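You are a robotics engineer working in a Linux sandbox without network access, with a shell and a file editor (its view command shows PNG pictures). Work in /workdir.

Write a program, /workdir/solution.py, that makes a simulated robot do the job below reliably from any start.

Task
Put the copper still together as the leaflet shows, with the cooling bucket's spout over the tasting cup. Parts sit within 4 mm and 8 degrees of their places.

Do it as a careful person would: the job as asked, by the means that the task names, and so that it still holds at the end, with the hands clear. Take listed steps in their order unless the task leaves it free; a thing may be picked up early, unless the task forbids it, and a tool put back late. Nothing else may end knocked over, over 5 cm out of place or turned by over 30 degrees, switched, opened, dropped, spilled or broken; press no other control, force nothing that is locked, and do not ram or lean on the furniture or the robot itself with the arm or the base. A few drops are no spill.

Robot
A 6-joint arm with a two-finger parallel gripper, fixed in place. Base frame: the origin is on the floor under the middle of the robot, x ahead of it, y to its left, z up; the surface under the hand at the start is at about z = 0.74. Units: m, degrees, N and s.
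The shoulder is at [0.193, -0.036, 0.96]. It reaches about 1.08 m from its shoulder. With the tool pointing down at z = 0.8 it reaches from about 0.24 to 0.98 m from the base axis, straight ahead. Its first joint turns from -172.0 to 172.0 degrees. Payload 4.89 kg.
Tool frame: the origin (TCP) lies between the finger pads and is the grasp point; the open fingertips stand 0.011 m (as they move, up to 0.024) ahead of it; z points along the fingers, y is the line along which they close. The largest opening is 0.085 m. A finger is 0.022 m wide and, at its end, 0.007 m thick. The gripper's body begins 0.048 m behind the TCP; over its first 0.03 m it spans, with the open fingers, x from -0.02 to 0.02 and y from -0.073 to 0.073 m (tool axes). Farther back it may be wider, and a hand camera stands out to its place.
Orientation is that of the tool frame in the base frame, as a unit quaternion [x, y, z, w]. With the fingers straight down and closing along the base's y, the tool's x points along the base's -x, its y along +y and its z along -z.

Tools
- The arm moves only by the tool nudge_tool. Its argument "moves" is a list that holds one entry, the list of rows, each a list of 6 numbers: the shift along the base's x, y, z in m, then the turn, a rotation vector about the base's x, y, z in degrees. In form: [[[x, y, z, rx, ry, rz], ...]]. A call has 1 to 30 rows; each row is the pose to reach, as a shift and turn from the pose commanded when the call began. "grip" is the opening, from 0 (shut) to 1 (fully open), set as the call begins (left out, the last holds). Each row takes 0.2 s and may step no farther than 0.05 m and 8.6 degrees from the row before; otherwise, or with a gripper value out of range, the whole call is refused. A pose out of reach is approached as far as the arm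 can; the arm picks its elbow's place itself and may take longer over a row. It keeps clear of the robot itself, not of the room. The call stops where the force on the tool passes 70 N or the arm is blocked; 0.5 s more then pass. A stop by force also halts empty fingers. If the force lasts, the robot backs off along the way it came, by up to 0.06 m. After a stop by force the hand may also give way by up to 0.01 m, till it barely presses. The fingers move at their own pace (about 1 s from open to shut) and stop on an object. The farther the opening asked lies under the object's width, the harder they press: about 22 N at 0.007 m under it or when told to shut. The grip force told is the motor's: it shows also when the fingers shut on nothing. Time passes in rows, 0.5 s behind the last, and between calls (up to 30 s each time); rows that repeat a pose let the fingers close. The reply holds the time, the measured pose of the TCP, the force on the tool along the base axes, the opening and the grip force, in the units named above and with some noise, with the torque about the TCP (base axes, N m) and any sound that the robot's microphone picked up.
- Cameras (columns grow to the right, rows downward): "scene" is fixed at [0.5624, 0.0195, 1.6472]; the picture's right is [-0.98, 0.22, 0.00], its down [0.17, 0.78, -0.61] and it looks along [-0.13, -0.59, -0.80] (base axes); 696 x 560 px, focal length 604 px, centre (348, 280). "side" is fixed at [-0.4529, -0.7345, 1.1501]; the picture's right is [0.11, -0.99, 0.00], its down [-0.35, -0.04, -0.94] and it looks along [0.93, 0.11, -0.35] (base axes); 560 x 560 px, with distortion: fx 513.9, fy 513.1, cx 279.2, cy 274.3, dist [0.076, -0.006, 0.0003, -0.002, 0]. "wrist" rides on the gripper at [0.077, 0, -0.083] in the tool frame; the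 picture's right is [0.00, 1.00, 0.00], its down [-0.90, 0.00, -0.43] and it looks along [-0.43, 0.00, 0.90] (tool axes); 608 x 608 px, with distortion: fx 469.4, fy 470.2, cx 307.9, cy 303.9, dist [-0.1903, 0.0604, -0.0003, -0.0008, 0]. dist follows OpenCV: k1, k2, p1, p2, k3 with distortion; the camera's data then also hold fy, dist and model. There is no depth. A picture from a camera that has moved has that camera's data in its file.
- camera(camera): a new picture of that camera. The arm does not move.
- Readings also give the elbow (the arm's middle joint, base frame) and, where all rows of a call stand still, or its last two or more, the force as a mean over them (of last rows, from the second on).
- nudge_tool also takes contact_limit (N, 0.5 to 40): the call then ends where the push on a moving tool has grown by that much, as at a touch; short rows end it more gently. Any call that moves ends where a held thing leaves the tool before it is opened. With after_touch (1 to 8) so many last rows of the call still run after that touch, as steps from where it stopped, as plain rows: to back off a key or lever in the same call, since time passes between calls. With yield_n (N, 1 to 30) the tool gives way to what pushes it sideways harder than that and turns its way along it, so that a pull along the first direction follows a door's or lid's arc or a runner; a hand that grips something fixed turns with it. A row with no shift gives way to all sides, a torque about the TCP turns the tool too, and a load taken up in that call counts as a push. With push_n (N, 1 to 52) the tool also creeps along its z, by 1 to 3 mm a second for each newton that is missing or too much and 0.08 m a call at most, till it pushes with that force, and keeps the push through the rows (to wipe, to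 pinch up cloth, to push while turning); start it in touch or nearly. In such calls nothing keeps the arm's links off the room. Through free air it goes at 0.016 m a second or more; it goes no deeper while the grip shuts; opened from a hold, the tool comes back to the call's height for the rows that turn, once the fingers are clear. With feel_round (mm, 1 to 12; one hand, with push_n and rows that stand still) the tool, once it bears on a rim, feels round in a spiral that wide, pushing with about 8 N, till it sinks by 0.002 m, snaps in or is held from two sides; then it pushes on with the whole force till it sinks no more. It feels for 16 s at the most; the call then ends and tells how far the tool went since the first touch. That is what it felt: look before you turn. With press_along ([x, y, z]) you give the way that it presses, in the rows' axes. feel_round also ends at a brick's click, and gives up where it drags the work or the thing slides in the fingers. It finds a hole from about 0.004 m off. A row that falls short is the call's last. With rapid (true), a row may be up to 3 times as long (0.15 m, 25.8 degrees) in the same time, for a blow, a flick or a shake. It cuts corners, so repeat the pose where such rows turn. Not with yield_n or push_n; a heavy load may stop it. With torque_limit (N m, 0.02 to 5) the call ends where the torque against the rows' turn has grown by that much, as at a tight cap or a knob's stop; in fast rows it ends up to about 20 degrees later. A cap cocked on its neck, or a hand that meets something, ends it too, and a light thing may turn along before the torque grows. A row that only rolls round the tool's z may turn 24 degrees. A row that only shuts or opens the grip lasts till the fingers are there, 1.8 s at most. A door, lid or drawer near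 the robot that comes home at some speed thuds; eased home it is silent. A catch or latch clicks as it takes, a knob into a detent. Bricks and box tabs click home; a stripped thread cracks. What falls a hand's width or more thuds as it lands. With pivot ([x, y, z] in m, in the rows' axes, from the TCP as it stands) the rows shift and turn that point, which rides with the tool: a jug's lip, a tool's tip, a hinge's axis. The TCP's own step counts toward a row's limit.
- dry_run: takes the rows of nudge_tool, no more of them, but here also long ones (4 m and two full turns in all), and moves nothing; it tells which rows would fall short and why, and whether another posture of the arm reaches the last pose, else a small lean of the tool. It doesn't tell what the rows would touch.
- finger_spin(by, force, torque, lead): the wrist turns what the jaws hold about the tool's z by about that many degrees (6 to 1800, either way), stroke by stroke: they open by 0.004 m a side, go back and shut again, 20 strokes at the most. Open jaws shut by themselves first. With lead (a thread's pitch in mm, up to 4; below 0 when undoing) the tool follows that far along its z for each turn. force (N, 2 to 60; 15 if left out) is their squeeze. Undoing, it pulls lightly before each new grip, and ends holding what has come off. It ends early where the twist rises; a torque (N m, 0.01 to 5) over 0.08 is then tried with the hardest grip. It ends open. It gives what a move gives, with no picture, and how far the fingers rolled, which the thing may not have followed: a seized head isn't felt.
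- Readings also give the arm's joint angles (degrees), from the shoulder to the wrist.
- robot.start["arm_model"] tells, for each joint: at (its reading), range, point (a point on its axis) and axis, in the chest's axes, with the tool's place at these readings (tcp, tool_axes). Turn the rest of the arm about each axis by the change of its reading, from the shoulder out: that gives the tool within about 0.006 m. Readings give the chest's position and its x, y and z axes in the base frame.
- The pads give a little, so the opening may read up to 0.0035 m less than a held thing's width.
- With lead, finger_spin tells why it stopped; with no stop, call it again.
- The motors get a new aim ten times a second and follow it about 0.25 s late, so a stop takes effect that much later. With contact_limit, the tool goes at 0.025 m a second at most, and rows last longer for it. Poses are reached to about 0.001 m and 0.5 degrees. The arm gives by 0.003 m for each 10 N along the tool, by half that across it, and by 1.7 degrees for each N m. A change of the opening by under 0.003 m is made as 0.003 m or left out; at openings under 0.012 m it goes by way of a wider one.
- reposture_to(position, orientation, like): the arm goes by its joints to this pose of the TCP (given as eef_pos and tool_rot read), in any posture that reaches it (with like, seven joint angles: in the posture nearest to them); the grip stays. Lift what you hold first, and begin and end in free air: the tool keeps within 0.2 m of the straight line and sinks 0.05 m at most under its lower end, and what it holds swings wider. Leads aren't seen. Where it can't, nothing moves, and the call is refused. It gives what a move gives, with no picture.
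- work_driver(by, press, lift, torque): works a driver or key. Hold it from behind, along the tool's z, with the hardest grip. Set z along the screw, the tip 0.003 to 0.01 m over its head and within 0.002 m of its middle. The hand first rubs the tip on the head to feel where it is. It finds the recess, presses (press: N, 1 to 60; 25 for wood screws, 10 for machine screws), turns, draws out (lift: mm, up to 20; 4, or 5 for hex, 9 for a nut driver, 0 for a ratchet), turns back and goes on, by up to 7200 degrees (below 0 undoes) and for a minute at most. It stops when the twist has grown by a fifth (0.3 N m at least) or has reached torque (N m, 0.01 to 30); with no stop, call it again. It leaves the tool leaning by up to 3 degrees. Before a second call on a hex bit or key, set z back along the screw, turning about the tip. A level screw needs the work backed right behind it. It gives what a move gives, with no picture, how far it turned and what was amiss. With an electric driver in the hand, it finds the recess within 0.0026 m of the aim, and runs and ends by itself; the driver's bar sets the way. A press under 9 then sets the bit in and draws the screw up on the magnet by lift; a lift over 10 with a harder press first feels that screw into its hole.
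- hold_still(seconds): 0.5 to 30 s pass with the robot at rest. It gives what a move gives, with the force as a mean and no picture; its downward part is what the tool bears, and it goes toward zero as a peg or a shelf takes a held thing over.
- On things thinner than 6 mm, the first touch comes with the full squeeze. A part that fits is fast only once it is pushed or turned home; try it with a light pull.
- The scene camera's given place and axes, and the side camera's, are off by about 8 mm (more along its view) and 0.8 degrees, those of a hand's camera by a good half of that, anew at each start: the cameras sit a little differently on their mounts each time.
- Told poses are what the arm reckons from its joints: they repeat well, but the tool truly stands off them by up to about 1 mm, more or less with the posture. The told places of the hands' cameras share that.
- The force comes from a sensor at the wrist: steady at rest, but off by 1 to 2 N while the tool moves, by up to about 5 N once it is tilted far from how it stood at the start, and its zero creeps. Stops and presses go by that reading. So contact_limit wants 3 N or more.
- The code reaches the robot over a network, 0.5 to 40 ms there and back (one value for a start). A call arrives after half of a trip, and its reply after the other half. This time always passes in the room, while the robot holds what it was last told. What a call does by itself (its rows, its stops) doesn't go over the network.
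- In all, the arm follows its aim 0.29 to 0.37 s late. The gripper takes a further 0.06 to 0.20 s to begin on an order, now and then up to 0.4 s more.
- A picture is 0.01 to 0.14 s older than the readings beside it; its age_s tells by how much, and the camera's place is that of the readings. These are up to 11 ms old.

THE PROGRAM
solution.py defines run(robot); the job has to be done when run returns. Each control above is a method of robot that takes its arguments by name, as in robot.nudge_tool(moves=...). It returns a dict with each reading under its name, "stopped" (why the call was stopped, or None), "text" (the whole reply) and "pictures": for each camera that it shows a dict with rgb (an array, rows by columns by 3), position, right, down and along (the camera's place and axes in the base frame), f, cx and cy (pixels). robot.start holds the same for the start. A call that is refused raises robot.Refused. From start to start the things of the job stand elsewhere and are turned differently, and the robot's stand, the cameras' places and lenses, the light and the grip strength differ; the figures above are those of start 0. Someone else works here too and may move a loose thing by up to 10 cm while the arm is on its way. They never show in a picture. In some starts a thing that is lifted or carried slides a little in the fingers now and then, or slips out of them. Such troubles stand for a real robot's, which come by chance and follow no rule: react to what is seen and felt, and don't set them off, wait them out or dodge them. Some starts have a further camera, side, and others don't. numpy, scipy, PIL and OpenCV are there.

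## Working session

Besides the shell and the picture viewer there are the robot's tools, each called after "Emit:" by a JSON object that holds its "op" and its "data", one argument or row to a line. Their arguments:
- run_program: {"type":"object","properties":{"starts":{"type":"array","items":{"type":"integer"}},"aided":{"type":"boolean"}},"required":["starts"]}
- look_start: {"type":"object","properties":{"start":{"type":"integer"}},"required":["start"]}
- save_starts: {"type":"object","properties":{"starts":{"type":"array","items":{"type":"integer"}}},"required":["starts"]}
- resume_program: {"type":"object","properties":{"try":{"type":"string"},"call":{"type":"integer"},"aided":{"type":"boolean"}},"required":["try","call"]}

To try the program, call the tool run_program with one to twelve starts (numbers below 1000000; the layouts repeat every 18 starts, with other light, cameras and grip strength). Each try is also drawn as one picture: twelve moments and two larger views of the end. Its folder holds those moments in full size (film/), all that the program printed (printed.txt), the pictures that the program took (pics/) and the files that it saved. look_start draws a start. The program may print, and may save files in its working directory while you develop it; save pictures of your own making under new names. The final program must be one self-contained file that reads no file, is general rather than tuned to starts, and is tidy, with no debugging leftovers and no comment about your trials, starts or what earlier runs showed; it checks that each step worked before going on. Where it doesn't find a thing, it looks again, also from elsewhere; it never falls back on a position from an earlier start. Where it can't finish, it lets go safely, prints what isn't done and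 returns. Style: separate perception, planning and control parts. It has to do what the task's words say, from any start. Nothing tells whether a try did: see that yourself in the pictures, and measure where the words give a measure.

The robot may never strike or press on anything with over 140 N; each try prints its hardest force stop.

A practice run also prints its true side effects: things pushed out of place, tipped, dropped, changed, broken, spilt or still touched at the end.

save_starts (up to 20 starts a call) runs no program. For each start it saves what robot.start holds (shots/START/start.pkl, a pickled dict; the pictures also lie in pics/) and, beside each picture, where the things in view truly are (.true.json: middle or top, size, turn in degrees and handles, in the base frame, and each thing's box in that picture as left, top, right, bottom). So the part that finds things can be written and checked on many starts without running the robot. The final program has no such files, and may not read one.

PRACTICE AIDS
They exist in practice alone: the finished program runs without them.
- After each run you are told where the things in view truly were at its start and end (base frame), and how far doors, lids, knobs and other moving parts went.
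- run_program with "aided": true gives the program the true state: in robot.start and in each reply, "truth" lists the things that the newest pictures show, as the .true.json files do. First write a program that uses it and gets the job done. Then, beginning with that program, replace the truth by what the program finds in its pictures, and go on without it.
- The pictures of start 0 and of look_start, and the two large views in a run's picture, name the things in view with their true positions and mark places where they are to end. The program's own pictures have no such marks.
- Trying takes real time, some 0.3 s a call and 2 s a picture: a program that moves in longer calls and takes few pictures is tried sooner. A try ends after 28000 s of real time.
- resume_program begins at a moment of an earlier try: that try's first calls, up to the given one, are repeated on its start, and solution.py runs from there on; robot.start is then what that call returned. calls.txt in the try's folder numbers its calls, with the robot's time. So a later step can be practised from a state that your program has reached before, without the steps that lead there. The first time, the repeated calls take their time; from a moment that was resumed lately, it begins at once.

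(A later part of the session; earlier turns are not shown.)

```bash
cd /workdir && cat src/d_view.py src/e_find.py
```

```text
# ======================================================================================
# Perception
# ======================================================================================

# How the materials look beside the table's wood: logarithms of red over green, blue over green and
# green. Each row is one mode with its share, mean, spreads and correlations.
PALETTE = (
    (WOOD, 1.0, (0.00, 0.00, -0.05), (0.025, 0.035, 0.25), (-0.4, -0.2, -0.1)),
    (COPPER, 0.1, (0.81, -0.03, -2.35), (0.178, 0.189, 0.30), (-0.2, -0.1, -0.7)),
    (COPPER, 0.5, (0.49, -0.40, -1.16), (0.083, 0.138, 0.21), (-0.7, -0.4, 0.2)),
    (COPPER, 0.4, (0.31, -0.16, -0.61), (0.122, 0.109, 0.42), (-0.8, -0.6, 0.7)),
    (BRASS, 0.3, (0.12, -0.47, -0.84), (0.067, 0.191, 0.29), (-0.3, 0.1, 0.1)),
    (BRASS, 0.7, (0.03, -0.38, -0.11), (0.036, 0.125, 0.32), (-0.5, -0.3, -0.1)),
    (IRON, 0.6, (0.00, 0.03, -1.18), (0.060, 0.097, 0.32), (-0.8, -0.4, 0.3)),
    (IRON, 0.4, (-0.15, 0.23, -0.93), (0.029, 0.031, 0.27), (-0.3, -0.2, 0.2)),
    (SLATE, 1.0, (-0.24, 0.28, -0.39), (0.026, 0.028, 0.20), (-0.3, 0.1, 0.0)),
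    (WHITE, 0.2, (-0.08, 0.14, -0.35), (0.078, 0.117, 0.21), (-0.9, 0.0, 0.0)),
    (WHITE, 0.8, (-0.17, 0.21, 0.05), (0.027, 0.033, 0.39), (-0.3, 0.0, 0.3)),
    (BLUE, 1.0, (-0.20, 0.41, -0.46), (0.053, 0.077, 0.18), (-0.7, 0.2, -0.2)),
    (WALNUT, 0.2, (0.21, -0.02, -1.39), (0.097, 0.087, 0.35), (-0.5, -0.8, 0.4)),
    (WALNUT, 0.8, (0.05, 0.17, -0.74), (0.048, 0.036, 0.20), (-0.5, -0.4, 0.2)))
TONE_LOW, TONE_STEP, TONE_BINS = np.array([-0.6, -1.1, -3.0]), np.array([0.02, 0.02, 0.1]), 90


@lru_cache(maxsize=None)
def palette_table():
    """For each tone, how well each material explains it beside the best one, from 0 to 255."""
    tones = TONE_LOW + TONE_STEP * (np.indices([TONE_BINS] * 3).reshape(3, -1).T + 0.5)
    odds = np.zeros((len(tones), len(MATERIALS)), np.float32)
    for material, share, mean, spreads, (ab, ac, bc) in PALETTE:
        cover = np.outer(spreads, spreads) * [[1, ab, ac], [ab, 1, bc], [ac, bc, 1]]
        square = np.sum((tones - mean) @ np.linalg.inv(cover) * (tones - mean), axis=1)
        odds[:, material] += share * np.exp(-square / 2) / np.sqrt(np.linalg.det(cover))
    return (255 * np.sqrt(odds / np.maximum(odds.max(axis=1, keepdims=True), 0.05))).astype(np.uint8)


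class Camera:
    """What is learnt about the hand camera.

    That is its colour cast, its told pose in the tool frame and its true pose in the told one.
    """

    TINTS = (np.arange(0.0, 0.4, 0.01), np.arange(-0.5, -0.1, 0.01))

    def __init__(self):
        self.mount, self.error, self.pictures, self.counts = np.eye(4), np.eye(4), 0, 0

    def learn(self, mount, tones):
        self.pictures += 1
        self.mount = blend(self.mount, mount, 1 / self.pictures)
        self.counts = self.counts + np.histogram2d(*tones[::4, ::4, :2].reshape(-1, 2).T,
                                                   self.TINTS)[0]

    def wood(self):
        """The commonest warm tint so far, which is that of the table."""
        peak = np.unravel_index(ndimage.gaussian_filter(self.counts, 1).argmax(), self.counts.shape)
        return np.array([edges[index] + 0.005 for edges, index in zip(self.TINTS, peak)])


class View:
    """One picture of the hand camera, with the tool's pose and the bodies that ride with it."""

    def __init__(self, picture, camera, tool, gap):
        self.camera, self.told = camera, pose(picture["position"])
        axes = np.array([picture["right"], picture["down"], picture["along"]], float).T
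        self.told[:3, :3] = Rotation.from_matrix(axes).as_matrix()
        self.focal = np.array([picture["f"], picture.get("fy", picture["f"])], float)
        self.centre = np.array([picture["cx"], picture["cy"]], float)
        self.lens = np.array(picture.get("dist", np.zeros(5)), float)
        self.rgb = np.ascontiguousarray(picture["rgb"])
        self.size = np.array(self.rgb.shape[1::-1])
        camera.learn(inverse(tool) @ self.told, self.tones())
        self.tool = self.told @ inverse(camera.mount)
        self.hand = [(hand_shape(round(gap / MM)), self.tool)]

    @property
    def pose(self):
        return self.told @ self.camera.error

    @property
    def eye(self):
        return self.pose[:3, 3]

    def tones(self):
        red, green, blue = cv2.split(
            np.log(cv2.GaussianBlur(self.rgb.astype(np.float32), (0, 0), 0.8) + 8))
        return np.dstack([red - green, blue - green, green])

    @cached_property
    def materials(self):
        """For each pixel, how well each material explains its colour, from 0 to 255."""
        tones, tint = self.tones(), self.camera.wood()
        wood = np.abs(tones[..., :2] - tint).max(axis=2) < 0.03
        light = np.median(tones[wood, 2]) if wood.mean() > 0.03 else np.median(tones[..., 2])
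        bins = np.clip((tones - [*tint, light] - TONE_LOW) / TONE_STEP, 0, TONE_BINS - 1).astype(int)
        return palette_table()[bins @ [TONE_BINS ** 2, TONE_BINS, 1]]

    @cached_property
    def smooth(self):
        """The picture with its dark tones lifted and its grain evened out."""
        return cv2.GaussianBlur(np.sqrt(self.rgb.astype(np.float32) + 20) * 16, (0, 0), 0.7)

    def project(self, points):
        local = apply(inverse(self.pose), points)
        depth = np.maximum(local[..., 2], 1e-6)
        x, y = local[..., 0] / depth, local[..., 1] / depth
        k1, k2, p1, p2, k3 = self.lens
        square = np.minimum(x * x + y * y, 2.0)
        gain = 1 + square * (k1 + square * (k2 + square * k3))
        bent = np.stack([x * gain + 2 * p1 * x * y + p2 * (square + 2 * x * x),
                         y * gain + 2 * p2 * x * y + p1 * (square + 2 * y * y)], axis=-1)
        return bent * self.focal + self.centre

    def rays(self, pixels):
        matrix = np.array([[self.focal[0], 0, self.centre[0]], [0, self.focal[1], self.centre[1]],
                           [0, 0, 1]])
        flat = cv2.undistortPoints(np.array(pixels, float).reshape(-1, 1, 2), matrix, self.lens)
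        return unit(np.c_[flat[:, 0], np.ones(len(flat))]) @ self.pose[:3, :3].T

    def inside(self, pixels, margin=3):
        return np.all((pixels > margin) & (pixels < self.size - 1 - margin), axis=-1)

    def cast(self, bodies, rays):
        return cast(bodies, self.eye, rays)

    def sees(self, points, bodies=()):
        """Which points lie in the picture, hidden neither by the bodies nor by the hand."""
        seen = self.inside(self.project(points))
        offsets = points[seen] - self.eye
        depth, _ = self.cast([*bodies, *self.hand], unit(offsets))
        seen[seen] = depth > np.linalg.norm(offsets, axis=1) - 0.3 * MM
        return seen


def sample(image, pixels):
    """Bilinear samples of an image at a two-dimensional array of pixels."""
    return cv2.remap(image, pixels.astype(np.float32), None, cv2.INTER_LINEAR,
                     borderMode=cv2.BORDER_REPLICATE)


class Contour:
    """The edges of a posed shape that one view should show, and the search for them.

    Those that are round about the shape's own axis tell nothing of its turn about that axis.
    """

    STEP = 0.5
    FAINT = 3.0

    def __init__(self, view, shape, place, others=()):
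        points, tangents, normals = shape.outline(apply(inverse(place), view.eye))
        seen = view.sees(apply(place, points + 0.15 * MM * normals), [(shape, place), *others])
        self.view, self.share = view, float(seen.mean())
        self.points, self.tangents = points[seen], tangents[seen]
        self.round = np.abs(np.cross(points, normals)[seen, 2]) < 1e-9

    def __len__(self):
        return len(self.points)

    def lines(self, place):
        """Each edge point in space and in the picture, with the picture's normal to the edge."""
        points = apply(place, self.points)
        pixels = self.view.project(points)
        along = unit(self.view.project(points + 1e-4 * self.tangents @ place[:3, :3].T) - pixels)
        return points, pixels, np.c_[-along[:, 1], along[:, 0]]

    def strengths(self, pixels, normals, reach):
        """How clear an edge of the right direction is at offsets along the normals."""
        offsets = np.arange(-reach - 2 * self.STEP, reach + 2.5 * self.STEP, self.STEP)
        line = pixels[:, None] + offsets[:, None] * normals[:, None]
        along = np.c_[normals[:, 1], -normals[:, 0]][:, None]
        left, middle, right = (sample(self.view.smooth, line + k * along) for k in (-1, 0, 1))
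        mean = (left + middle + right) / 3
        across = np.linalg.norm(mean[:, 2:] - mean[:, :-2], axis=2) / (2 * self.STEP)
        sideways = np.linalg.norm(right - left, axis=2)[:, 1:-1] / 2
        return offsets[1:-1], across * across ** 2 / (across ** 2 + 4 * sideways ** 2 + 1e-6)

    def match(self, place, spread):
        """The nearest clear edge in the picture for each point: its offset and its weight."""
        points, pixels, normals = self.lines(place)
        offsets, strength = self.strengths(pixels, normals, np.ceil(2.5 * spread))
        before, here, after = strength[:, :-2], strength[:, 1:-1], strength[:, 2:]
        peak = (here > before) & (here >= after)
        bend = np.minimum(before + after - 2 * here, -1e-6)
        where = offsets[1:-1] + self.STEP * np.clip((before - after) / (2 * bend), -1, 1)
        clear = here ** 2 / (here ** 2 + (2 * self.FAINT) ** 2)
        weight = peak * clear * np.exp(-0.5 * (where / spread) ** 2)
        total = weight.sum(axis=1)
        offset = np.sum(weight * where, axis=1) / (total + 1e-9)
        slopes = np.stack([np.sum((self.view.project(points + 1e-5 * axis) - pixels) * normals,
                                  axis=1) / 1e-5 for axis in np.eye(3)], axis=1)
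        idle = unit(np.cross(UP, self.points)) @ place[:3, :3].T * self.round[:, None]
        slopes -= idle * np.sum(slopes * idle, axis=1, keepdims=True)
        return points, slopes, offset, total / (total + 0.3)


def twist_rows(points, slopes, pivot):
    return np.hstack([slopes, np.cross(points - pivot, slopes)])


SLIDE = np.array([0.02, 0.02, 0, 0, 0, 0])
SLIDE_AND_TURN = np.array([0.02, 0.02, 0, 0, 0, 0.3])
ANY_WAY = np.array([0.02, 0.02, 0.02, 0.3, 0.3, 0.3])


def fit(shape, place, views, freedom, others=(), spreads=(4, 2.5, 1.5, 1.0, 0.7), frame=None,
        tether=0.0):
    """Move a shape till its edges lie on those in the pictures.

    The freedom gives the likely size of the shift along and the turn about each axis of a frame,
    by default the room's axes at the shape's middle. A tether keeps the shape near its first pose
    in the ways that the pictures tell little about.
    """
    first, frame = place, pose(apply(place, shape.middle)) if frame is None else frame
    basis, centre = np.kron(np.eye(2), frame[:3, :3]) * freedom, apply(inverse(place), frame[:3, 3])
    for spread in spreads:
        contours = [c for c in (Contour(v, shape, place, others) for v in views) if len(c) > 5]
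        for _ in range(4 if contours else 0):
            pivot = apply(place, centre)
            drift = np.linalg.pinv(basis) @ np.r_[pivot - frame[:3, 3], rotation_between(first, place)]
            normal, right = 30 * np.eye(6), np.zeros(6)
            for contour in contours:
                points, slopes, offset, weight = contour.match(place, spread)
                rows = twist_rows(points, slopes, pivot) @ basis
                normal += (rows.T * weight) @ rows + tether * weight.sum() * np.eye(6)
                right += (rows.T * weight) @ offset - tether * weight.sum() * drift
            place = twisted(place, 1.4 * basis @ np.linalg.solve(normal, right), pivot)
    return place


def calibrate(camera, bodies, views, spreads=(8, 5, 3, 2, 1.5, 1.0, 1.0)):
    """Find the error in the hand camera's told pose from views of things that stand on the table.

    Sets the error and returns the things' poses.
    """
    places = [place for _, place in bodies]
    free = np.diag(SLIDE_AND_TURN)[:, [0, 1, 5]]
    count = 6 + 3 * len(bodies)
    for spread in spreads:
        contours = [(index, Contour(view, shape, places[index]))
                    for index, (shape, _) in enumerate(bodies) for view in views]
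        for _ in range(4):
            normal, right = 30 * np.eye(count), np.zeros(count)
            for index, contour in contours:
                if len(contour) < 20:
                    continue
                view = contour.view
                points, slopes, offset, weight = contour.match(places[index], spread)
                rows = np.zeros((len(points), count))
                rows[:, :6] = -twist_rows(points, slopes, view.eye) @ np.kron(
                    np.eye(2), view.told[:3, :3]) * ANY_WAY
                rows[:, 6 + 3 * index:9 + 3 * index] = twist_rows(
                    points, slopes, places[index][:3, 3]) @ free
                normal += (rows.T * weight) @ rows
                right += (rows.T * weight) @ offset
            step = 1.4 * np.linalg.solve(normal, right)
            camera.error = twisted(camera.error, step[:6] * ANY_WAY, camera.error[:3, 3])
            places = [twisted(place, free @ step[6 + 3 * index:9 + 3 * index], place[:3, 3])
                      for index, place in enumerate(places)]
    return places


class Evidence:
    """A coarse picture of what known bodies leave unexplained in a view.

    Its channels are the materials, with wood standing for all that looks as expected, and a last
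    one that tells where the hand is out of the way.
    """

    STEP = 3

    def __init__(self, view, known):
        self.view, self.known = view, list(known)

    @cached_property
    def picture(self):
        view = self.view
        pixels = np.dstack(np.meshgrid(*(np.arange(0, size, self.STEP) for size in view.size)))
        rays, size = view.rays(pixels), (*pixels.shape[:2], 1)
        colours = view.materials[::self.STEP, ::self.STEP].astype(np.float32)
        stuff = np.maximum(view.cast(self.known, rays)[1], WOOD).reshape(size)
        expected = np.take_along_axis(colours, stuff, axis=2)
        colours *= 1 - expected / 255
        colours[..., WOOD] = expected[..., 0]
        free = ndimage.binary_erosion(np.isinf(view.cast(view.hand, rays)[0]).reshape(size[:2]))
        return (np.dstack([colours, np.full(size, 255)]) * free[..., None]).astype(np.uint8)

    def at(self, pixels):
        return cv2.remap(self.picture, (pixels / self.STEP).astype(np.float32), None,
                         cv2.INTER_LINEAR)


def spread_sample(skin, count):
    """Some points of a skin, with the rarer materials given more than their share."""
    kinds = skin[:, 6].astype(int)
    chance = np.bincount(kinds)[kinds] ** -0.5
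    return skin[np.random.default_rng(0).choice(len(skin), count, p=chance / chance.sum())]


def align(shape, place, clues, ranges, pivot, axes=np.eye(3)):
    """Move a shape by up to the ranges, along and about the axes, till it covers its colours.

    The pivot of the turns is a point of the shape.
    """
    skin = spread_sample(shape.skin, 400)
    stuff, steps = skin[:, 6].astype(int), np.linspace(-1, 1, 61)
    clues = [clue for clue in clues
             if clue.view.inside(clue.view.project(apply(place, skin[:, :3]))).mean() > 0.2]
    ways = (np.kron(np.eye(2), axes) * ranges).T[np.flatnonzero(ranges)]
    for scale in (1.0, 0.7, 0.25):
        for way in ways:
            moves = np.array([twisted(place, step * scale * way, apply(place, pivot))
                              for step in steps])
            turns = moves[:, :3, :3].transpose(0, 2, 1)
            points, normals = skin[:, :3] @ turns + moves[:, None, :3, 3], skin[:, 3:6] @ turns
            score = -0.3 * steps ** 2
            for clue in clues:
                facing = np.clip(4 * np.sum(unit(clue.view.eye - points) * normals, axis=2), 0, 1)
                found = clue.at(clue.view.project(points)) / 255
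                own = found[:, np.arange(len(skin)), stuff]
                gain = 0.3 - np.maximum(found[..., WOOD], 0.6 * (1 - own))
                score += np.sum(facing * gain * (found[..., -1] > 0.99), axis=1)
            place = moves[ndimage.gaussian_filter1d(score, 0.7).argmax()]
    return place


class TableMap:
    """The outline of the table, a convex polygon, as far as the views have shown it."""

    def __init__(self):
        steps = np.arange(-1.4, 1.4, 0.01)
        self.points = np.dstack([*np.meshgrid(steps, steps), np.full((len(steps),) * 2, TABLE)])
        self.balance, self.outline = np.zeros(self.points.shape[:2]), np.zeros((0, 2))

    def add(self, view):
        pixels = view.project(self.points)
        seen = view.inside(pixels) & (np.linalg.norm(self.points - view.eye, axis=2) < 0.8)
        seen[seen] = view.sees(self.points[seen])
        self.balance += seen * (sample(view.materials[..., WOOD], pixels) / 255 - 0.6)
        labels, number = ndimage.label(ndimage.binary_opening(self.balance > 0, iterations=2))
        if number:
            largest = labels == 1 + np.bincount(labels.ravel())[1:].argmax()
            self.outline = cv2.convexHull(self.points[largest][:, :2].astype(np.float32))[:, 0]


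def depth_inside(polygon, points):
    """How far points lie inside a convex polygon that runs anticlockwise."""
    if len(polygon) < 3:
        return np.full(np.shape(points)[:-1], -np.inf)
    along = unit(np.roll(polygon, -1, axis=0) - polygon)
    inward = np.c_[-along[:, 1], along[:, 0]]
    return np.min(np.asarray(points)[..., :2] @ inward.T - np.sum(polygon * inward, axis=1), axis=-1)


class Votes:
    """For a grid of points over the table, the materials that the views show in line with them.

    Things are sought on the table and, up to a given height, on top of others.
    """

    CELL, LAYER, LAYERS, BLOCK = 4 * MM, 8 * MM, 15, 8

    def __init__(self, clues, area, margin, height):
        self.lifts = range(0, 1 + int(height / self.LAYER), 2)
        self.area, self.low = area, area.min(axis=0) - margin
        blocks = np.ceil((area.max(axis=0) + margin - self.low) / self.CELL / self.BLOCK).astype(int)
        knots = np.dstack(np.meshgrid(*((np.arange(n) + 0.5) * self.BLOCK - 0.5 for n in blocks)))
        self.size, self.layers = blocks * self.BLOCK, self.LAYERS + self.lifts[-1]
        total = np.zeros((self.layers, *self.size[::-1], len(MATERIALS) + 1), np.uint16)
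        for clue, layer in product(clues, range(self.layers)):
            level = np.full(knots.shape[:2], TABLE + (layer + 0.5) * self.LAYER)
            pixels = clue.view.project(np.dstack([self.low + knots * self.CELL, level]))
            rows, columns = np.nonzero(clue.view.inside(pixels, -60))
            if len(rows):
                top, left = rows.min(), columns.min()
                pixels = cv2.resize(pixels[top:rows.max() + 1, left:columns.max() + 1], None,
                                    fx=self.BLOCK, fy=self.BLOCK)
                patch = total[layer, top * self.BLOCK:, left * self.BLOCK:]
                patch[:len(pixels), :pixels.shape[1]] += clue.at(pixels)
        count = total[..., -1].astype(np.float32) + 60
        self.shares = np.stack([(255 * (total[..., m] / count)).astype(np.uint8) for m in MATERIALS])

    def peaks(self, shape, rest, yaws, number):
        """The likeliest poses of a shape that rests in a given way, each with a rough score."""
        points, stuff, weights = pattern(shape, rest.tobytes())
        stride, plane = int(np.clip(shape.reach / 0.04, 1, 3)), self.size.prod()
        cells = np.dstack(np.meshgrid(*(np.arange(0, n, stride) for n in self.size)))
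        inside = depth_inside(self.area, self.low + cells * self.CELL) > 0
        layers = stuff * self.layers + (points[:, 2] // self.LAYER).astype(int)
        starts = np.add.outer(plane * np.array(self.lifts), cells[inside] @ [1, self.size[0]])
        scores = np.zeros((len(yaws), len(self.lifts), *inside.shape), np.float32)
        for score, yaw in zip(scores, yaws):
            shifts = np.round(apply(pose(yaw=yaw), points)[:, :2] / self.CELL).astype(int)
            offsets = layers * plane + shifts @ [1, self.size[0]]
            sums = np.zeros((2, *starts.shape), np.float32)
            for offset, material, weight in zip(offsets, stuff, weights):
                sums[int(material == WOOD)] += weight * self.shares.take(starts + offset, mode="clip")
            score[:, inside] = sums[0] * sums[1] / 255 ** 2
        summits = scores == ndimage.maximum_filter(scores, (3, 3, 7, 7), mode=("wrap", *["nearest"] * 3))
        summits &= scores > 0.01
        return [(scores[turn, lift, row, column],
                 pose((*(self.low + cells[row, column] * self.CELL),
                       TABLE + self.lifts[lift] * self.LAYER), yaws[turn]) @ rest)
                for turn, lift, row, column
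                in np.argwhere(summits)[np.argsort(-scores[summits])[:number]]]


@lru_cache(maxsize=None)
def pattern(shape, rest_bytes, count=150):
    """Points on and around a resting shape with the materials that views from above show there."""
    rest = np.frombuffer(rest_bytes).reshape(4, 4)
    low = apply(rest, shape.skin[:, :3])[:, 2] < Votes.LAYERS * Votes.LAYER
    points = apply(rest, spread_sample(shape.skin[low], 12 * count)[:, :3])
    angles = 2.4 * np.arange(11 * count)[:, None]
    points[count:, :2] += np.hstack([np.cos(angles), np.sin(angles)]) * max(0.012, shape.reach / 14)
    points[:, 2] = (np.clip(points[:, 2] // Votes.LAYER, 0, Votes.LAYERS - 1) + 0.5) * Votes.LAYER
    shares = np.zeros((len(points), len(MATERIALS)))
    for eye in [0.6 * UP] + [0.55 * UP + 0.25 * direction(angle) for angle in range(0, 360, 60)]:
        _, stuff = shape.cast(apply(inverse(rest), eye), unit(points - eye) @ rest[:3, :3])
        shares[np.arange(len(points)), np.maximum(stuff, WOOD)] += 1
    index, stuff = np.nonzero(shares >= 3)
    weights = shares[index, stuff] ** 2
    for side in (stuff == WOOD, stuff != WOOD):
        weights[np.flatnonzero(side)[count:]] = 0
        weights[side] /= weights[side].sum()
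    used = weights > 0
    return points[index[used]], stuff[used], weights[used].astype(np.float32)


def likeness(shape, place, views, others=()):
    """How well the views bear out a shape at a pose: about 0.6 to 1 if it is there.

    The score joins edges, colours and the clearness of the surroundings. It is None where the
    views show too little of that place to tell.
    """
    edges, colours, borders, shown = [], [], [], 0.0
    for view in views:
        contour = Contour(view, shape, place, others)
        if len(contour) < 10:
            continue
        edges.append(contour.match(place, 1.0)[3])
        outline = contour.lines(place)[1]
        low, high = outline.min(axis=0), outline.max(axis=0)
        step = max(1, int(np.sqrt(np.prod(high - low + 1) / 900)))
        low, high = np.maximum(low - 4 * step, 0), np.minimum(high + 4 * step, view.size - 1)
        pixels = np.dstack(np.meshgrid(*(np.arange(int(a), int(b), step) for a, b in zip(low, high))))
        rays = view.rays(pixels)
        (depth, stuff), (behind, other), (hand, _) = (
            view.cast(bodies, rays) for bodies in ([(shape, place)], others, view.hand))
        seen = view.materials[pixels[..., 1], pixels[..., 0]].reshape(len(rays), -1) / 255
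        own = (depth < behind) & np.isinf(hand)
        with_it, without = (seen[np.arange(len(rays)), np.maximum(m, WOOD)] for m in (stuff, other))
        colours.append((with_it * (1 - without))[own & (stuff != other)])
        body = np.isfinite(depth).reshape(pixels.shape[:2])
        ring = ndimage.binary_dilation(body, iterations=4) & ~ndimage.binary_dilation(body)
        borders.append(1 - (seen[:, np.unique(stuff[own])].max(axis=1, initial=0)
                            * (1 - without))[ring.ravel() & np.isinf(hand)])
        shown += contour.share
    if shown < 0.15:
        return None
    return float(np.prod([np.mean(np.concatenate([[0.7], *values]))
                          for values in (edges, colours, borders)]) / 0.7)


def support(shape, place, views, others, turn_only=False):
    """How well the views bear out a shape's edges: about 0.5 to 0.7 if it is there.

    Unlike colours, this holds in glare and among things of the same material. It can be kept to
    the edges that tell how the shape is turned about its own axis.
    """
    contours = [Contour(view, shape, place, others) for view in views]
    weights = np.concatenate([[], *(contour.match(place, 1.0)[3][~(contour.round & turn_only)]
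                                    for contour in contours if len(contour))])
    return (weights.sum() + 3.5) / (len(weights) + 10)


def exposure(shape, place, view, others):
    """The share of a shape's edges in a view that other bodies don't hide."""
    return len(Contour(view, shape, place, others)) / max(len(Contour(view, shape, place)), 1)


def best_of(options):
    """Of (score, pose) pairs, that with the highest score."""
    return max(options, key=lambda option: option[0])


def find_in_hand(shape, place, view, others):
    """The pose of a pinched shape, which may have slid down between the pads or swung about them.

    The farther another pose is from the known one, the better the edges have to bear it out.
    """
    if exposure(shape, place, view, others) < 0.5:
        return place
    closing, pinch = view.tool[:3, 1], pose(apply(view.tool, 0.012 * UP))
    across = unit(np.cross(closing, 0.05 * view.tool[:3, 2] - UP))
    down = np.cross(across, closing)
    pinch[:3, :3] = np.c_[across, closing, down]

    def rated(found, handicap):
        return support(shape, found, [view], others) - handicap, found

    def slid(start, spreads):
        freedom = np.array([0.002, 0.006, 0.016, 0.08, 0.16, 0.14])
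        return fit(shape, start, [view], freedom, others, spreads, pinch, tether=1.6)

    def swung(start):
        freedom = np.array([0.01, 0.003, 0.01, 0.05, 0.2, 0.05])
        return fit(shape, start, [view], freedom, others, wide, pinch)

    narrow, wide = (3, 2, 1.2, 0.8), (8, 5, 3, 2, 1.2, 0.8)
    options = [rated(place, 0.0), rated(slid(place, narrow), 0.02), rated(slid(place, wide), 0.04)]
    if best_of(options)[0] < 0.55:
        options += [rated(slid(shifted(place, drop * MM * down), wide), 0.06) for drop in (7, 14, 22)]
        options.append(rated(swung(place), 0.1))
    if best_of(options)[0] < 0.48:
        start = align(shape, place, [Evidence(view, others)], np.array([0.015, 0, 0.02, 0, 0.8, 0]),
                      apply(inverse(place), pinch[:3, 3]), pinch[:3, :3])
        starts = [twisted(place, np.r_[0, 0, 0, angle * closing], pinch[:3, 3])
                  for angle in np.linspace(-0.9, 0.9, 10)]
        options += [rated(swung(start), 0.12) for start in (start, *starts)]
    return best_of(options)[1]
```

```bash
cd /workdir && cat src/e_world.py src/f_kin.py src/h_arm.py
```

```text
def steadiness(shape, down, angle):
    """How much a shape's centre rises, at the least, as it is tipped from resting on one side."""
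    points = shape.cloud - shape.skin[:, :3].mean(axis=0)
    first, second = perpendiculars(down)
    tipped = unit([down + np.tan(np.radians(angle)) * (x * first + y * second)
                   for x, y, _ in map(direction, range(0, 360, 15))])
    return (points @ tipped.T).max(axis=0).min() - (points @ down).max()


@lru_cache(maxsize=None)
def rests(part):
    """The ways in which a part can rest on the table, upright first, as poses about its middle."""
    shape = part.shape
    faces = ConvexHull(shape.cloud - shape.skin[:, :3].mean(axis=0)).equations
    found = [-UP]
    for down in faces[np.argsort(-faces[:, 3]), :3]:
        alike = np.array([pose(yaw=angle)[:3, :3] @ down for angle in range(0, 360, part.period or 10)])
        if (np.max(alike @ np.array(found).T) < np.cos(np.radians(25))
                and steadiness(shape, down, 8) > -0.1 * MM):
            found.append(down)
    poses = []
    for down in found:
        turn = pose(roll=180) if down[2] > 0.999 else twisted(
            np.eye(4), np.r_[0, 0, 0, turn_between(down, -UP)], np.zeros(3))
        middle = apply(turn, pivot_of(part))
        poses.append(shifted(turn, (-middle[0], -middle[1], -apply(turn, shape.cloud)[:, 2].min())))
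    return poses


def pivot_of(part):
    """The point of a part about which it is turned in a search: on its axis, if it has one."""
    return part.shape.middle * (UP if part.shape.reach < 0.095 and part is not PIPE else 1)


def hosts(part):
    return (DOME, COIL) if part is PIPE else (part.host,)


def square(centre, half):
    return np.asarray(centre)[:2] + half * np.array([(-1, -1), (1, -1), (1, 1), (-1, 1)])


class World:
    """Where the things are, as far as the pictures have shown it."""

    SURE, LIKELY = 0.42, 0.3
    CLEAR = 0.47
    HIGHEST_PERCH = 0.13

    def __init__(self):
        self.poses, self.seated, self.table = {}, set(), TableMap()

    def bodies(self, *without):
        return [(part.shape, place) for part, place in self.poses.items() if part not in without]

    def around(self, place, *without):
        """The bodies that are near enough to a place to hide it or be seen behind it."""
        return [(shape, other) for shape, other in self.bodies(*without)
                if np.linalg.norm(apply(other, shape.middle) - place[:3, 3]) < shape.reach + 0.3]

    def move(self, part, place):
        """Set a thing's pose. The base takes along the parts that are seated on it."""
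        for other in self.seated if part is BASE else ():
            self.poses[other] = place @ inverse(self.poses[BASE]) @ self.poses[other]
        self.poses[part] = place

    def forget(self, part):
        """Strike a thing off as no longer where it was. Returns that pose, if there is one."""
        self.seated.discard(part)
        return self.poses.pop(part, None)

    def same_place(self, part, place):
        """Whether a thing's middle is where it would be at another pose."""
        middles = [apply(other, pivot_of(part)) for other in (place, self.poses[part])]
        return np.linalg.norm(middles[0] - middles[1]) < 5 * MM

    def next_part(self):
        return next((part for part in STEPS if part not in self.seated), None)

    def topmost(self, part):
        """The seated part that has to come off before a part can be got at, or else that part."""
        return next((self.topmost(other) for other in COVERS.get(part, ()) if other in self.seated),
                    part)

    def ideal(self, part):
        """The pose that a part has in a still without play."""
        if part is BASE:
            return self.poses[BASE]
        return self.ideal(part.host) @ pose(np.array(part.seat) * MM)

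    def seat(self, part):
        """The pose for a part: in its host, and as near to the ideal as the play allows."""
        ideal, seat, points = self.ideal(part), np.array(part.seat) * MM, []
        for host in hosts(part):
            due = apply(self.ideal(host), seat)[:2]
            point = apply(self.poses[host], seat)[:2] if host in self.seated else due
            offset = due - point
            points.append(point + unit(offset) * min(0.6 * np.linalg.norm(offset), 0.8 * MM))
        if part is PIPE:
            span = points[1] - points[0]
            start = (points[0] + points[1] - PIPE_SPAN * MM * unit(span)) / 2
            return pose((*start, ideal[2, 3]), heading(span))
        return pose((*points[0], ideal[2, 3]), yaw_of(ideal))

    def in_seat(self, part, place):
        seat = self.seat(part)
        turn = wrap(yaw_of(place) - yaw_of(seat), part.period) if part.period > 90 else 0.0
        return (np.linalg.norm(place[:3, 3] - seat[:3, 3]) < 3 * MM
                and abs(turn) < 6 and tilt_of(place) < 4)

    def rate(self, part, place, views):
        return likeness(part.shape, place, views, self.around(place, part))

    def edges(self, part, place, views, turn_only=False):
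        return support(part.shape, place, views, self.around(place, part), turn_only)

    def refine(self, part, place, views, freedom=None, spreads=(4, 2.5, 1.5, 1.0, 0.7), tether=0.0):
        """Fit a part to the views; by default it may slide and turn as it does on a table."""
        if freedom is None:
            freedom = SLIDE_AND_TURN if part.period or tilt_of(place) > 10 else SLIDE
        return fit(part.shape, place, views, freedom, self.around(place, part), spreads,
                   pose(apply(place, pivot_of(part))), tether)

    def follow(self, part, views, limit=np.inf):
        """Whether a thing is about where it was. If so, its pose is updated, by a limit at most."""
        before = self.poses[part]
        place = self.refine(part, before, views, tether=1.5)
        found = (self.edges(part, place, views) > self.CLEAR
                 or (self.rate(part, place, views) or 0.0) > self.LIKELY)
        if found:
            self.move(part, blend(before, place, min(1.0, limit / (apart(before, place) + 1e-9))))
        return found

    def spin(self, part, views):
        """Set a part's turn about its own axis to the one that the views bear out best."""
        turns = [self.poses[part] @ pose(yaw=angle) for angle in range(0, part.period, 3)]
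        self.poses[part] = max(turns, key=lambda place: self.edges(part, place, views, True))

    def shows(self, part, views):
        """Whether one of the views would show enough of a thing that is where it is thought to be."""
        place = self.poses[part]
        points = apply(place, spread_sample(part.shape.skin, 40)[:, :3])
        others, enough = self.around(place, part), 0.3 if part is BASE else 0.6
        return any(view.sees(points).mean() > enough + 0.1
                   and exposure(part.shape, place, view, others) > enough for view in views)

    def misses(self, part, views):
        """Whether the views show that a thing is not where it was thought to be."""
        if part not in self.poses or not self.shows(part, views):
            return False
        score = self.rate(part, self.poses[part], views)
        return score is not None and score < 0.15 and not self.follow(part, views)

    def sits(self, part, views):
        """Whether the views show a part level in its seat. If so, its pose is set there."""
        seat = self.seat(part)
        turn = wrap(yaw_of(self.poses[part]) - yaw_of(seat), part.period) if part.period else 0.0
        level = self.refine(part, seat @ pose(yaw=turn), views)
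        free = self.refine(part, level, views, ANY_WAY, (6, 4, 2.5, 1.5, 1.0, 0.7))
        score, rival = (self.edges(part, place, views) for place in (level, free))
        found = (score > max(self.CLEAR, rival - 0.07) and self.in_seat(part, level)
                 and (part is not BUCKET or self.edges(part, level, views, True) > self.CLEAR))
        if found:
            self.poses[part] = level
        return found

    def attempt(self, part, start, views, freedom=None, spreads=(4, 2, 1)):
        """A fit of a part from a starting pose, with its score."""
        place = self.refine(part, start, views, freedom, spreads=spreads)
        sunk = apply(place, part.shape.cloud)[:, 2].min() < TABLE - 3 * MM
        return 0.0 if sunk else self.rate(part, place, views) or 0.0, place

    def examine(self, part, views):
        """Fit a part in whatever way it leans or is turned over. Returns whether it is there."""
        shape, place, pivot = part.shape, self.poses[part], pivot_of(part)
        clues = [Evidence(view, self.around(place, part)) for view in views]
        starts = [place, place @ pose(pivot, roll=180) @ pose(-pivot)]
        if part in (BUCKET, COIL, TRIVET):
            spin = np.array([0, 0, 0, 0, 0, np.radians(part.period / 2)])
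            starts = [align(shape, start, clues, spin, pivot, start[:3, :3]) for start in starts]
        resting, settled = best_of(self.attempt(part, start, views, spreads=(4, 2.5, 1.5, 1.0, 0.7))
                                   for start in (place, starts[0]))
        starts += [align(shape, start, clues, np.array([0.012, 0.012, 0.02, 0.5, 0.5, 0.5]), pivot)
                   for start in (place, *starts)]
        score, free = best_of(self.attempt(part, start, views, ANY_WAY, (6, 4, 2.5, 1.5, 1.0, 0.7))
                              for start in starts)
        self.poses[part] = settled if resting > 0.95 * score else free
        return (max(score, resting) > self.SURE
                or self.edges(part, self.poses[part], views) > self.CLEAR + 0.08)

    def pick_out(self, part, votes, clues, fallen=False):
        """The best of the poses that the votes suggest for a part, with its score."""
        shape, pivot, large = part.shape, pivot_of(part), part.shape.reach > 0.12
        ways = rests(part) if fallen else rests(part)[:1]
        if part is PIPE:
            ways = [shifted(ways[0], 12 * MM * UP), *ways[1:]]
        guesses = []
        for rest in ways:
            on_end = abs(rest[2, 2]) > 0.99
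            spins = on_end and part in (BUCKET, COIL)
            period = 1 if spins else part.period or 1 if on_end else 360
            peaks = votes.peaks(shape, rest, range(0, period, 6 if large else 12), 4)
            guesses += [(score, place, np.radians(part.period / 2) if spins else 0.15)
                        for score, place in peaks]
        options = [(0.0, None)]
        for _, place, turn in sorted(guesses, key=lambda guess: -guess[0])[:10 if fallen else 4]:
            views = [clue.view for clue in clues if clue.view.inside(
                clue.view.project(apply(place, shape.middle)), -600 * shape.reach)]
            level = align(shape, place, clues, np.array([0.012, 0.012, 0, 0, 0, turn]), pivot)
            options.append(self.attempt(part, level, views,
                                        spreads=(8, 5, 3, 2, 1) if large else (4, 2, 1)))
            if not large and 0.05 < options[-1][0] < 0.7 > best_of(options)[0]:
                lean = 0.5 * fallen
                raised = align(shape, level, clues, np.array([0.01, 0.01, 0.025, lean, lean, lean]),
                               pivot)
                score, raised = self.attempt(part, raised, views, ANY_WAY)
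                options.append((score - 0.1, raised))
            if best_of(options)[0] > 0.72 and not large and not fallen:
                break
        return best_of(options)

    def search(self, parts, views, near=None, fallen=False, least=SURE):
        """Look for parts on the table, or near a point only. Returns those not found.

        A part that has fallen near that point is also sought on top of other things.
        """
        area, height = self.table.outline, 0.0
        if near is not None:
            _, area = cv2.intersectConvexConvex(area, square(near, 0.25).astype(np.float32))
            height = self.HIGHEST_PERCH * fallen
        if area is None or len(area) < 3:
            return list(parts)
        clues = [Evidence(view, self.bodies()) for view in views]
        votes = Votes(clues, cv2.convexHull(area)[:, 0], max(p.shape.reach for p in parts) + 0.02,
                      height)
        for part in parts:
            score, place = self.pick_out(part, votes, clues, fallen)
            if score > least:
                self.poses[part] = place
        return [part for part in parts if part not in self.poses]


# ======================================================================================
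# Planning
# ======================================================================================

def tool_pose(position, yaw, pitch=0.0):
    """A tool pose with the fingers down, or pitched from there toward the heading yaw.

    The hand camera stands on the side opposite to that heading.
    """
    return pose(position, yaw, 180 - pitch)


def backed(tool, distance):
    return shifted(tool, -distance * tool[:3, 2])


class Kinematics:
    """The arm's geometry, read from its model.

    A posture is (swing, reach, height, pitch, splay, roll): the first joint's angle, the place of
    the wrist in the arm's plane, and the three angles of the tool against that plane (radians).
    Postures at which the arm has failed to arrive are barred from then on.
    """

    MAST = np.array([-0.093, -0.171])

    def __init__(self, start):
        model = start["arm_model"]
        points, axes = np.array(model["point"]), np.array(model["axis"])
        chest = np.array(start["chest position"])
        side = unit(axes[1])
        self.centre = points[0] + chest
        self.offset = (points[5] - points[0]) @ side
        self.upper, self.fore = (np.linalg.norm(np.cross(b - a, side))
                                 for a, b in ((points[1], points[3]), (points[3], points[4])))
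        self.span = self.upper + self.fore - 0.01
        self.wrist = abs((points[6] - points[5]) @ axes[5])
        self.hand = (np.array(model["tcp"]) - points[5]) @ axes[6]
        self.roll_limit = np.radians(model["range"][6][1] - 5)
        self.barred = []

    def posture(self, tool):
        """The posture for a tool pose, or one for each of an array of them."""
        forward = tool[..., :3, 2]
        x, y, z = np.moveaxis(tool[..., :3, 3] - self.hand * forward - self.centre, -1, 0)
        swing = np.arctan2(y, x) - np.arcsin(self.offset / np.maximum(np.hypot(x, y), 0.2))
        cos, sin = np.cos(swing), np.sin(swing)
        out = cos[..., None] * tool[..., 0, :3] + sin[..., None] * tool[..., 1, :3]
        side = cos[..., None] * tool[..., 1, :3] - sin[..., None] * tool[..., 0, :3]
        pitch = np.arctan2(out[..., 2], -forward[..., 2])
        return np.array([swing, x * cos + y * sin - self.wrist * np.cos(pitch),
                         z - self.wrist * np.sin(pitch), pitch,
                         np.arcsin(np.clip(side[..., 2], -1, 1)),
                         np.arctan2(side[..., 0], side[..., 1])])

    def elbow(self, reach, height):
        """The elbow's place in the arm's plane."""
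        span = np.hypot(reach, height)
        rise = np.arctan2(height, reach) + np.arccos(
            np.clip((span ** 2 + self.upper ** 2 - self.fore ** 2) / (2 * span * self.upper), -1, 1))
        return self.upper * np.cos(rise), self.upper * np.sin(rise)

    def off_mast(self, swing, reach, height):
        """How far the upper arm and the forearm keep from the mast on the robot's stand."""
        x, y = self.MAST - self.centre[:2]
        out, side = x * np.cos(swing) + y * np.sin(swing), y * np.cos(swing) - x * np.sin(swing)
        elbow, _ = self.elbow(reach, height)
        upper, fore = (out - np.clip(out, np.minimum(elbow, end), np.maximum(elbow, end))
                       for end in (0.0, reach))
        return np.minimum(np.hypot(upper, side - self.offset), np.hypot(fore, side)) - 0.1

    def strain(self, tool):
        """A cost for tool poses that is infinite where the arm doesn't reach them with ease."""
        swing, reach, height, pitch, splay, roll = posture = self.posture(tool)
        span = np.hypot(reach, height)
        easy = ((reach > 0.14) & (0.26 < span) & (span < self.span) & (np.abs(swing) < 2.1)
                & (-0.95 < pitch) & (pitch < 1.62) & (-0.85 < splay) & (splay < 1.15)
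                & (np.abs(roll) < self.roll_limit) & (self.off_mast(swing, reach, height) > 0.01)
                & (np.linalg.norm(tool[..., :2, 3] - self.centre[:2], axis=-1) > 0.24))
        for barred in self.barred:
            easy &= np.abs((posture.T - barred) * (2, 8, 8, 1, 1, 0.5)).T.max(axis=0) > 0.2
        return np.where(easy, np.exp((span - self.span) / 0.015) + splay ** 2 + 0.04 * roll ** 2,
                        np.inf)

    def raised(self, posture, level):
        """The posture with the TCP at least at a level, drawn in if it wouldn't reach there."""
        result = posture.copy()
        result[2] += max(level - self.tool(posture)[2, 3], 0.0)
        result[1] = min(result[1], np.sqrt(max(self.span ** 2 - result[2] ** 2, 0.02)))
        return result

    @staticmethod
    def effort(begin, end):
        """The length of the way between two postures, with turns counted as lengths too."""
        swing, reach, height, pitch, splay, roll = np.abs(end - begin)
        shift = np.linalg.norm([swing * (max(begin[1], end[1]) + 0.2), reach, height])
        return max(shift + 0.25 * np.hypot(pitch, splay),
                   0.3 * (abs((end - begin)[0] - (end - begin)[5]) + np.hypot(pitch, splay)))

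    def tool(self, posture):
        swing, reach, height, pitch, splay, roll = posture
        hub = (reach + self.wrist * np.cos(pitch), self.offset, height + self.wrist * np.sin(pitch))
        turn = pose(hub, 0, 180 - np.degrees(pitch), -np.degrees(splay))
        return (pose(self.centre, np.degrees(swing)) @ turn
                @ pose((0, 0, self.hand), np.degrees(roll)))

    def links(self, posture):
        """Centres of balls, 5.5 cm in radius, that cover the arm from the elbow to the hand."""
        swing, reach, height, pitch, splay, _ = posture
        elbow = np.insert(self.elbow(reach, height), 1, 0.0)
        wrist, side = np.array([reach, 0, height]), np.array([0, self.offset, 0])
        across = np.array([np.cos(pitch), 0, np.sin(pitch)])
        hub = wrist + side + self.wrist * across
        forward = np.array([np.sin(pitch) * np.cos(splay), np.sin(splay),
                            -np.cos(pitch) * np.cos(splay)])
        balls = np.vstack([np.linspace(elbow, wrist, 8), np.linspace(elbow, elbow + 1.2 * side, 4),
                           np.linspace(wrist - 0.1 * side, wrist + side, 4),
                           np.linspace(wrist + side - 0.015 * across, hub, 3),
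                           np.linspace(hub - 0.015 * forward, hub + 0.07 * forward, 3)])
        return apply(pose(self.centre, np.degrees(swing)), balls)


# ======================================================================================
# Control
# ======================================================================================

class Mishap(Exception):
    """A step didn't go as planned and has to be begun again."""


class Stuck(Exception):
    """The job can't go on."""


class Arm:
    """The robot's motions and readings."""

    STRIDE = 0.034

    def __init__(self, robot):
        self.robot, self.camera, self.kinematics = robot, Camera(), Kinematics(robot.start)
        self.read(robot.start)

    def read(self, reply):
        self.tool = pose(reply["eef_pos"])
        self.tool[:3, :3] = Rotation.from_quat(reply["tool_rot"]).as_matrix()
        self.gap, self.squeeze = reply["finger_gap"], reply["finger_force"]

    def view(self, reply):
        """The hand camera's picture in a reply. Its pose tells the tool's more finely."""
        view = View(reply["pictures"]["wrist"], self.camera, self.tool, self.gap)
        self.tool = view.tool
        return view

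    def look(self):
        return self.view(self.robot.camera(camera="wrist"))

    def run(self, tools, **options):
        """Go through tool poses. Returns why the robot stopped, if it did."""
        for batch in np.array_split(np.array(tools), 1 + (len(tools) - 1) // 30):
            rows = [[*(tool[:3, 3] - self.tool[:3, 3]),
                     *np.degrees(rotation_between(self.tool, tool))] for tool in batch]
            try:
                reply = self.robot.nudge_tool(moves=[np.round(rows, 5).tolist()], **options)
            except self.robot.Refused as refusal:
                raise Mishap(f"a move was refused: {refusal}") from refusal
            self.read(reply)
            if reply["stopped"]:
                return reply["stopped"]
        return None

    def glide(self, way, effort, stride=STRIDE):
        """Follow a way, a function from 0..1 to tool poses, starting and stopping gently."""
        pieces = 1 + int(effort / stride / 17)
        steps = np.linspace(0, 1, 3 + int(1.5 * effort / stride / pieces))[1:]
        shares = [*(steps ** 2 * (3 - 2 * steps)), 1.0]
        for piece in range(pieces):
            tools = [way((piece + share) / pieces) for share in shares]
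            stopped = self.run(tools)
            if stopped:
                raise Mishap(stopped)
            if apart(self.tool, tools[-1]) > 0.015:
                self.kinematics.barred.append(self.kinematics.posture(way(1.0)))
                raise Mishap("the arm fell short")

    def travel(self, route):
        for begin, end in zip(route, route[1:]):
            effort = self.kinematics.effort(begin, end)
            if effort > 0.5 * MM:
                self.glide(lambda share: self.kinematics.tool(begin + share * (end - begin)), effort)

    def line(self, goal, stride=0.02):
        start = self.tool
        self.glide(lambda share: blend(start, goal, share), apart(start, goal), stride)

    def feel(self, goal, stride, limit):
        """Go slowly in a straight line, stopping at a touch. Returns whether it stopped."""
        shares = np.linspace(0, 1, 2 + int(apart(self.tool, goal) / stride))[1:]
        tools = [blend(self.tool, goal, share) for share in shares]
        return self.run([*tools, goal], contact_limit=limit) is not None

    def grip(self, gap):
        self.run([self.tool] * 3, grip=float(np.clip(gap / OPEN, 0, 1)))
```

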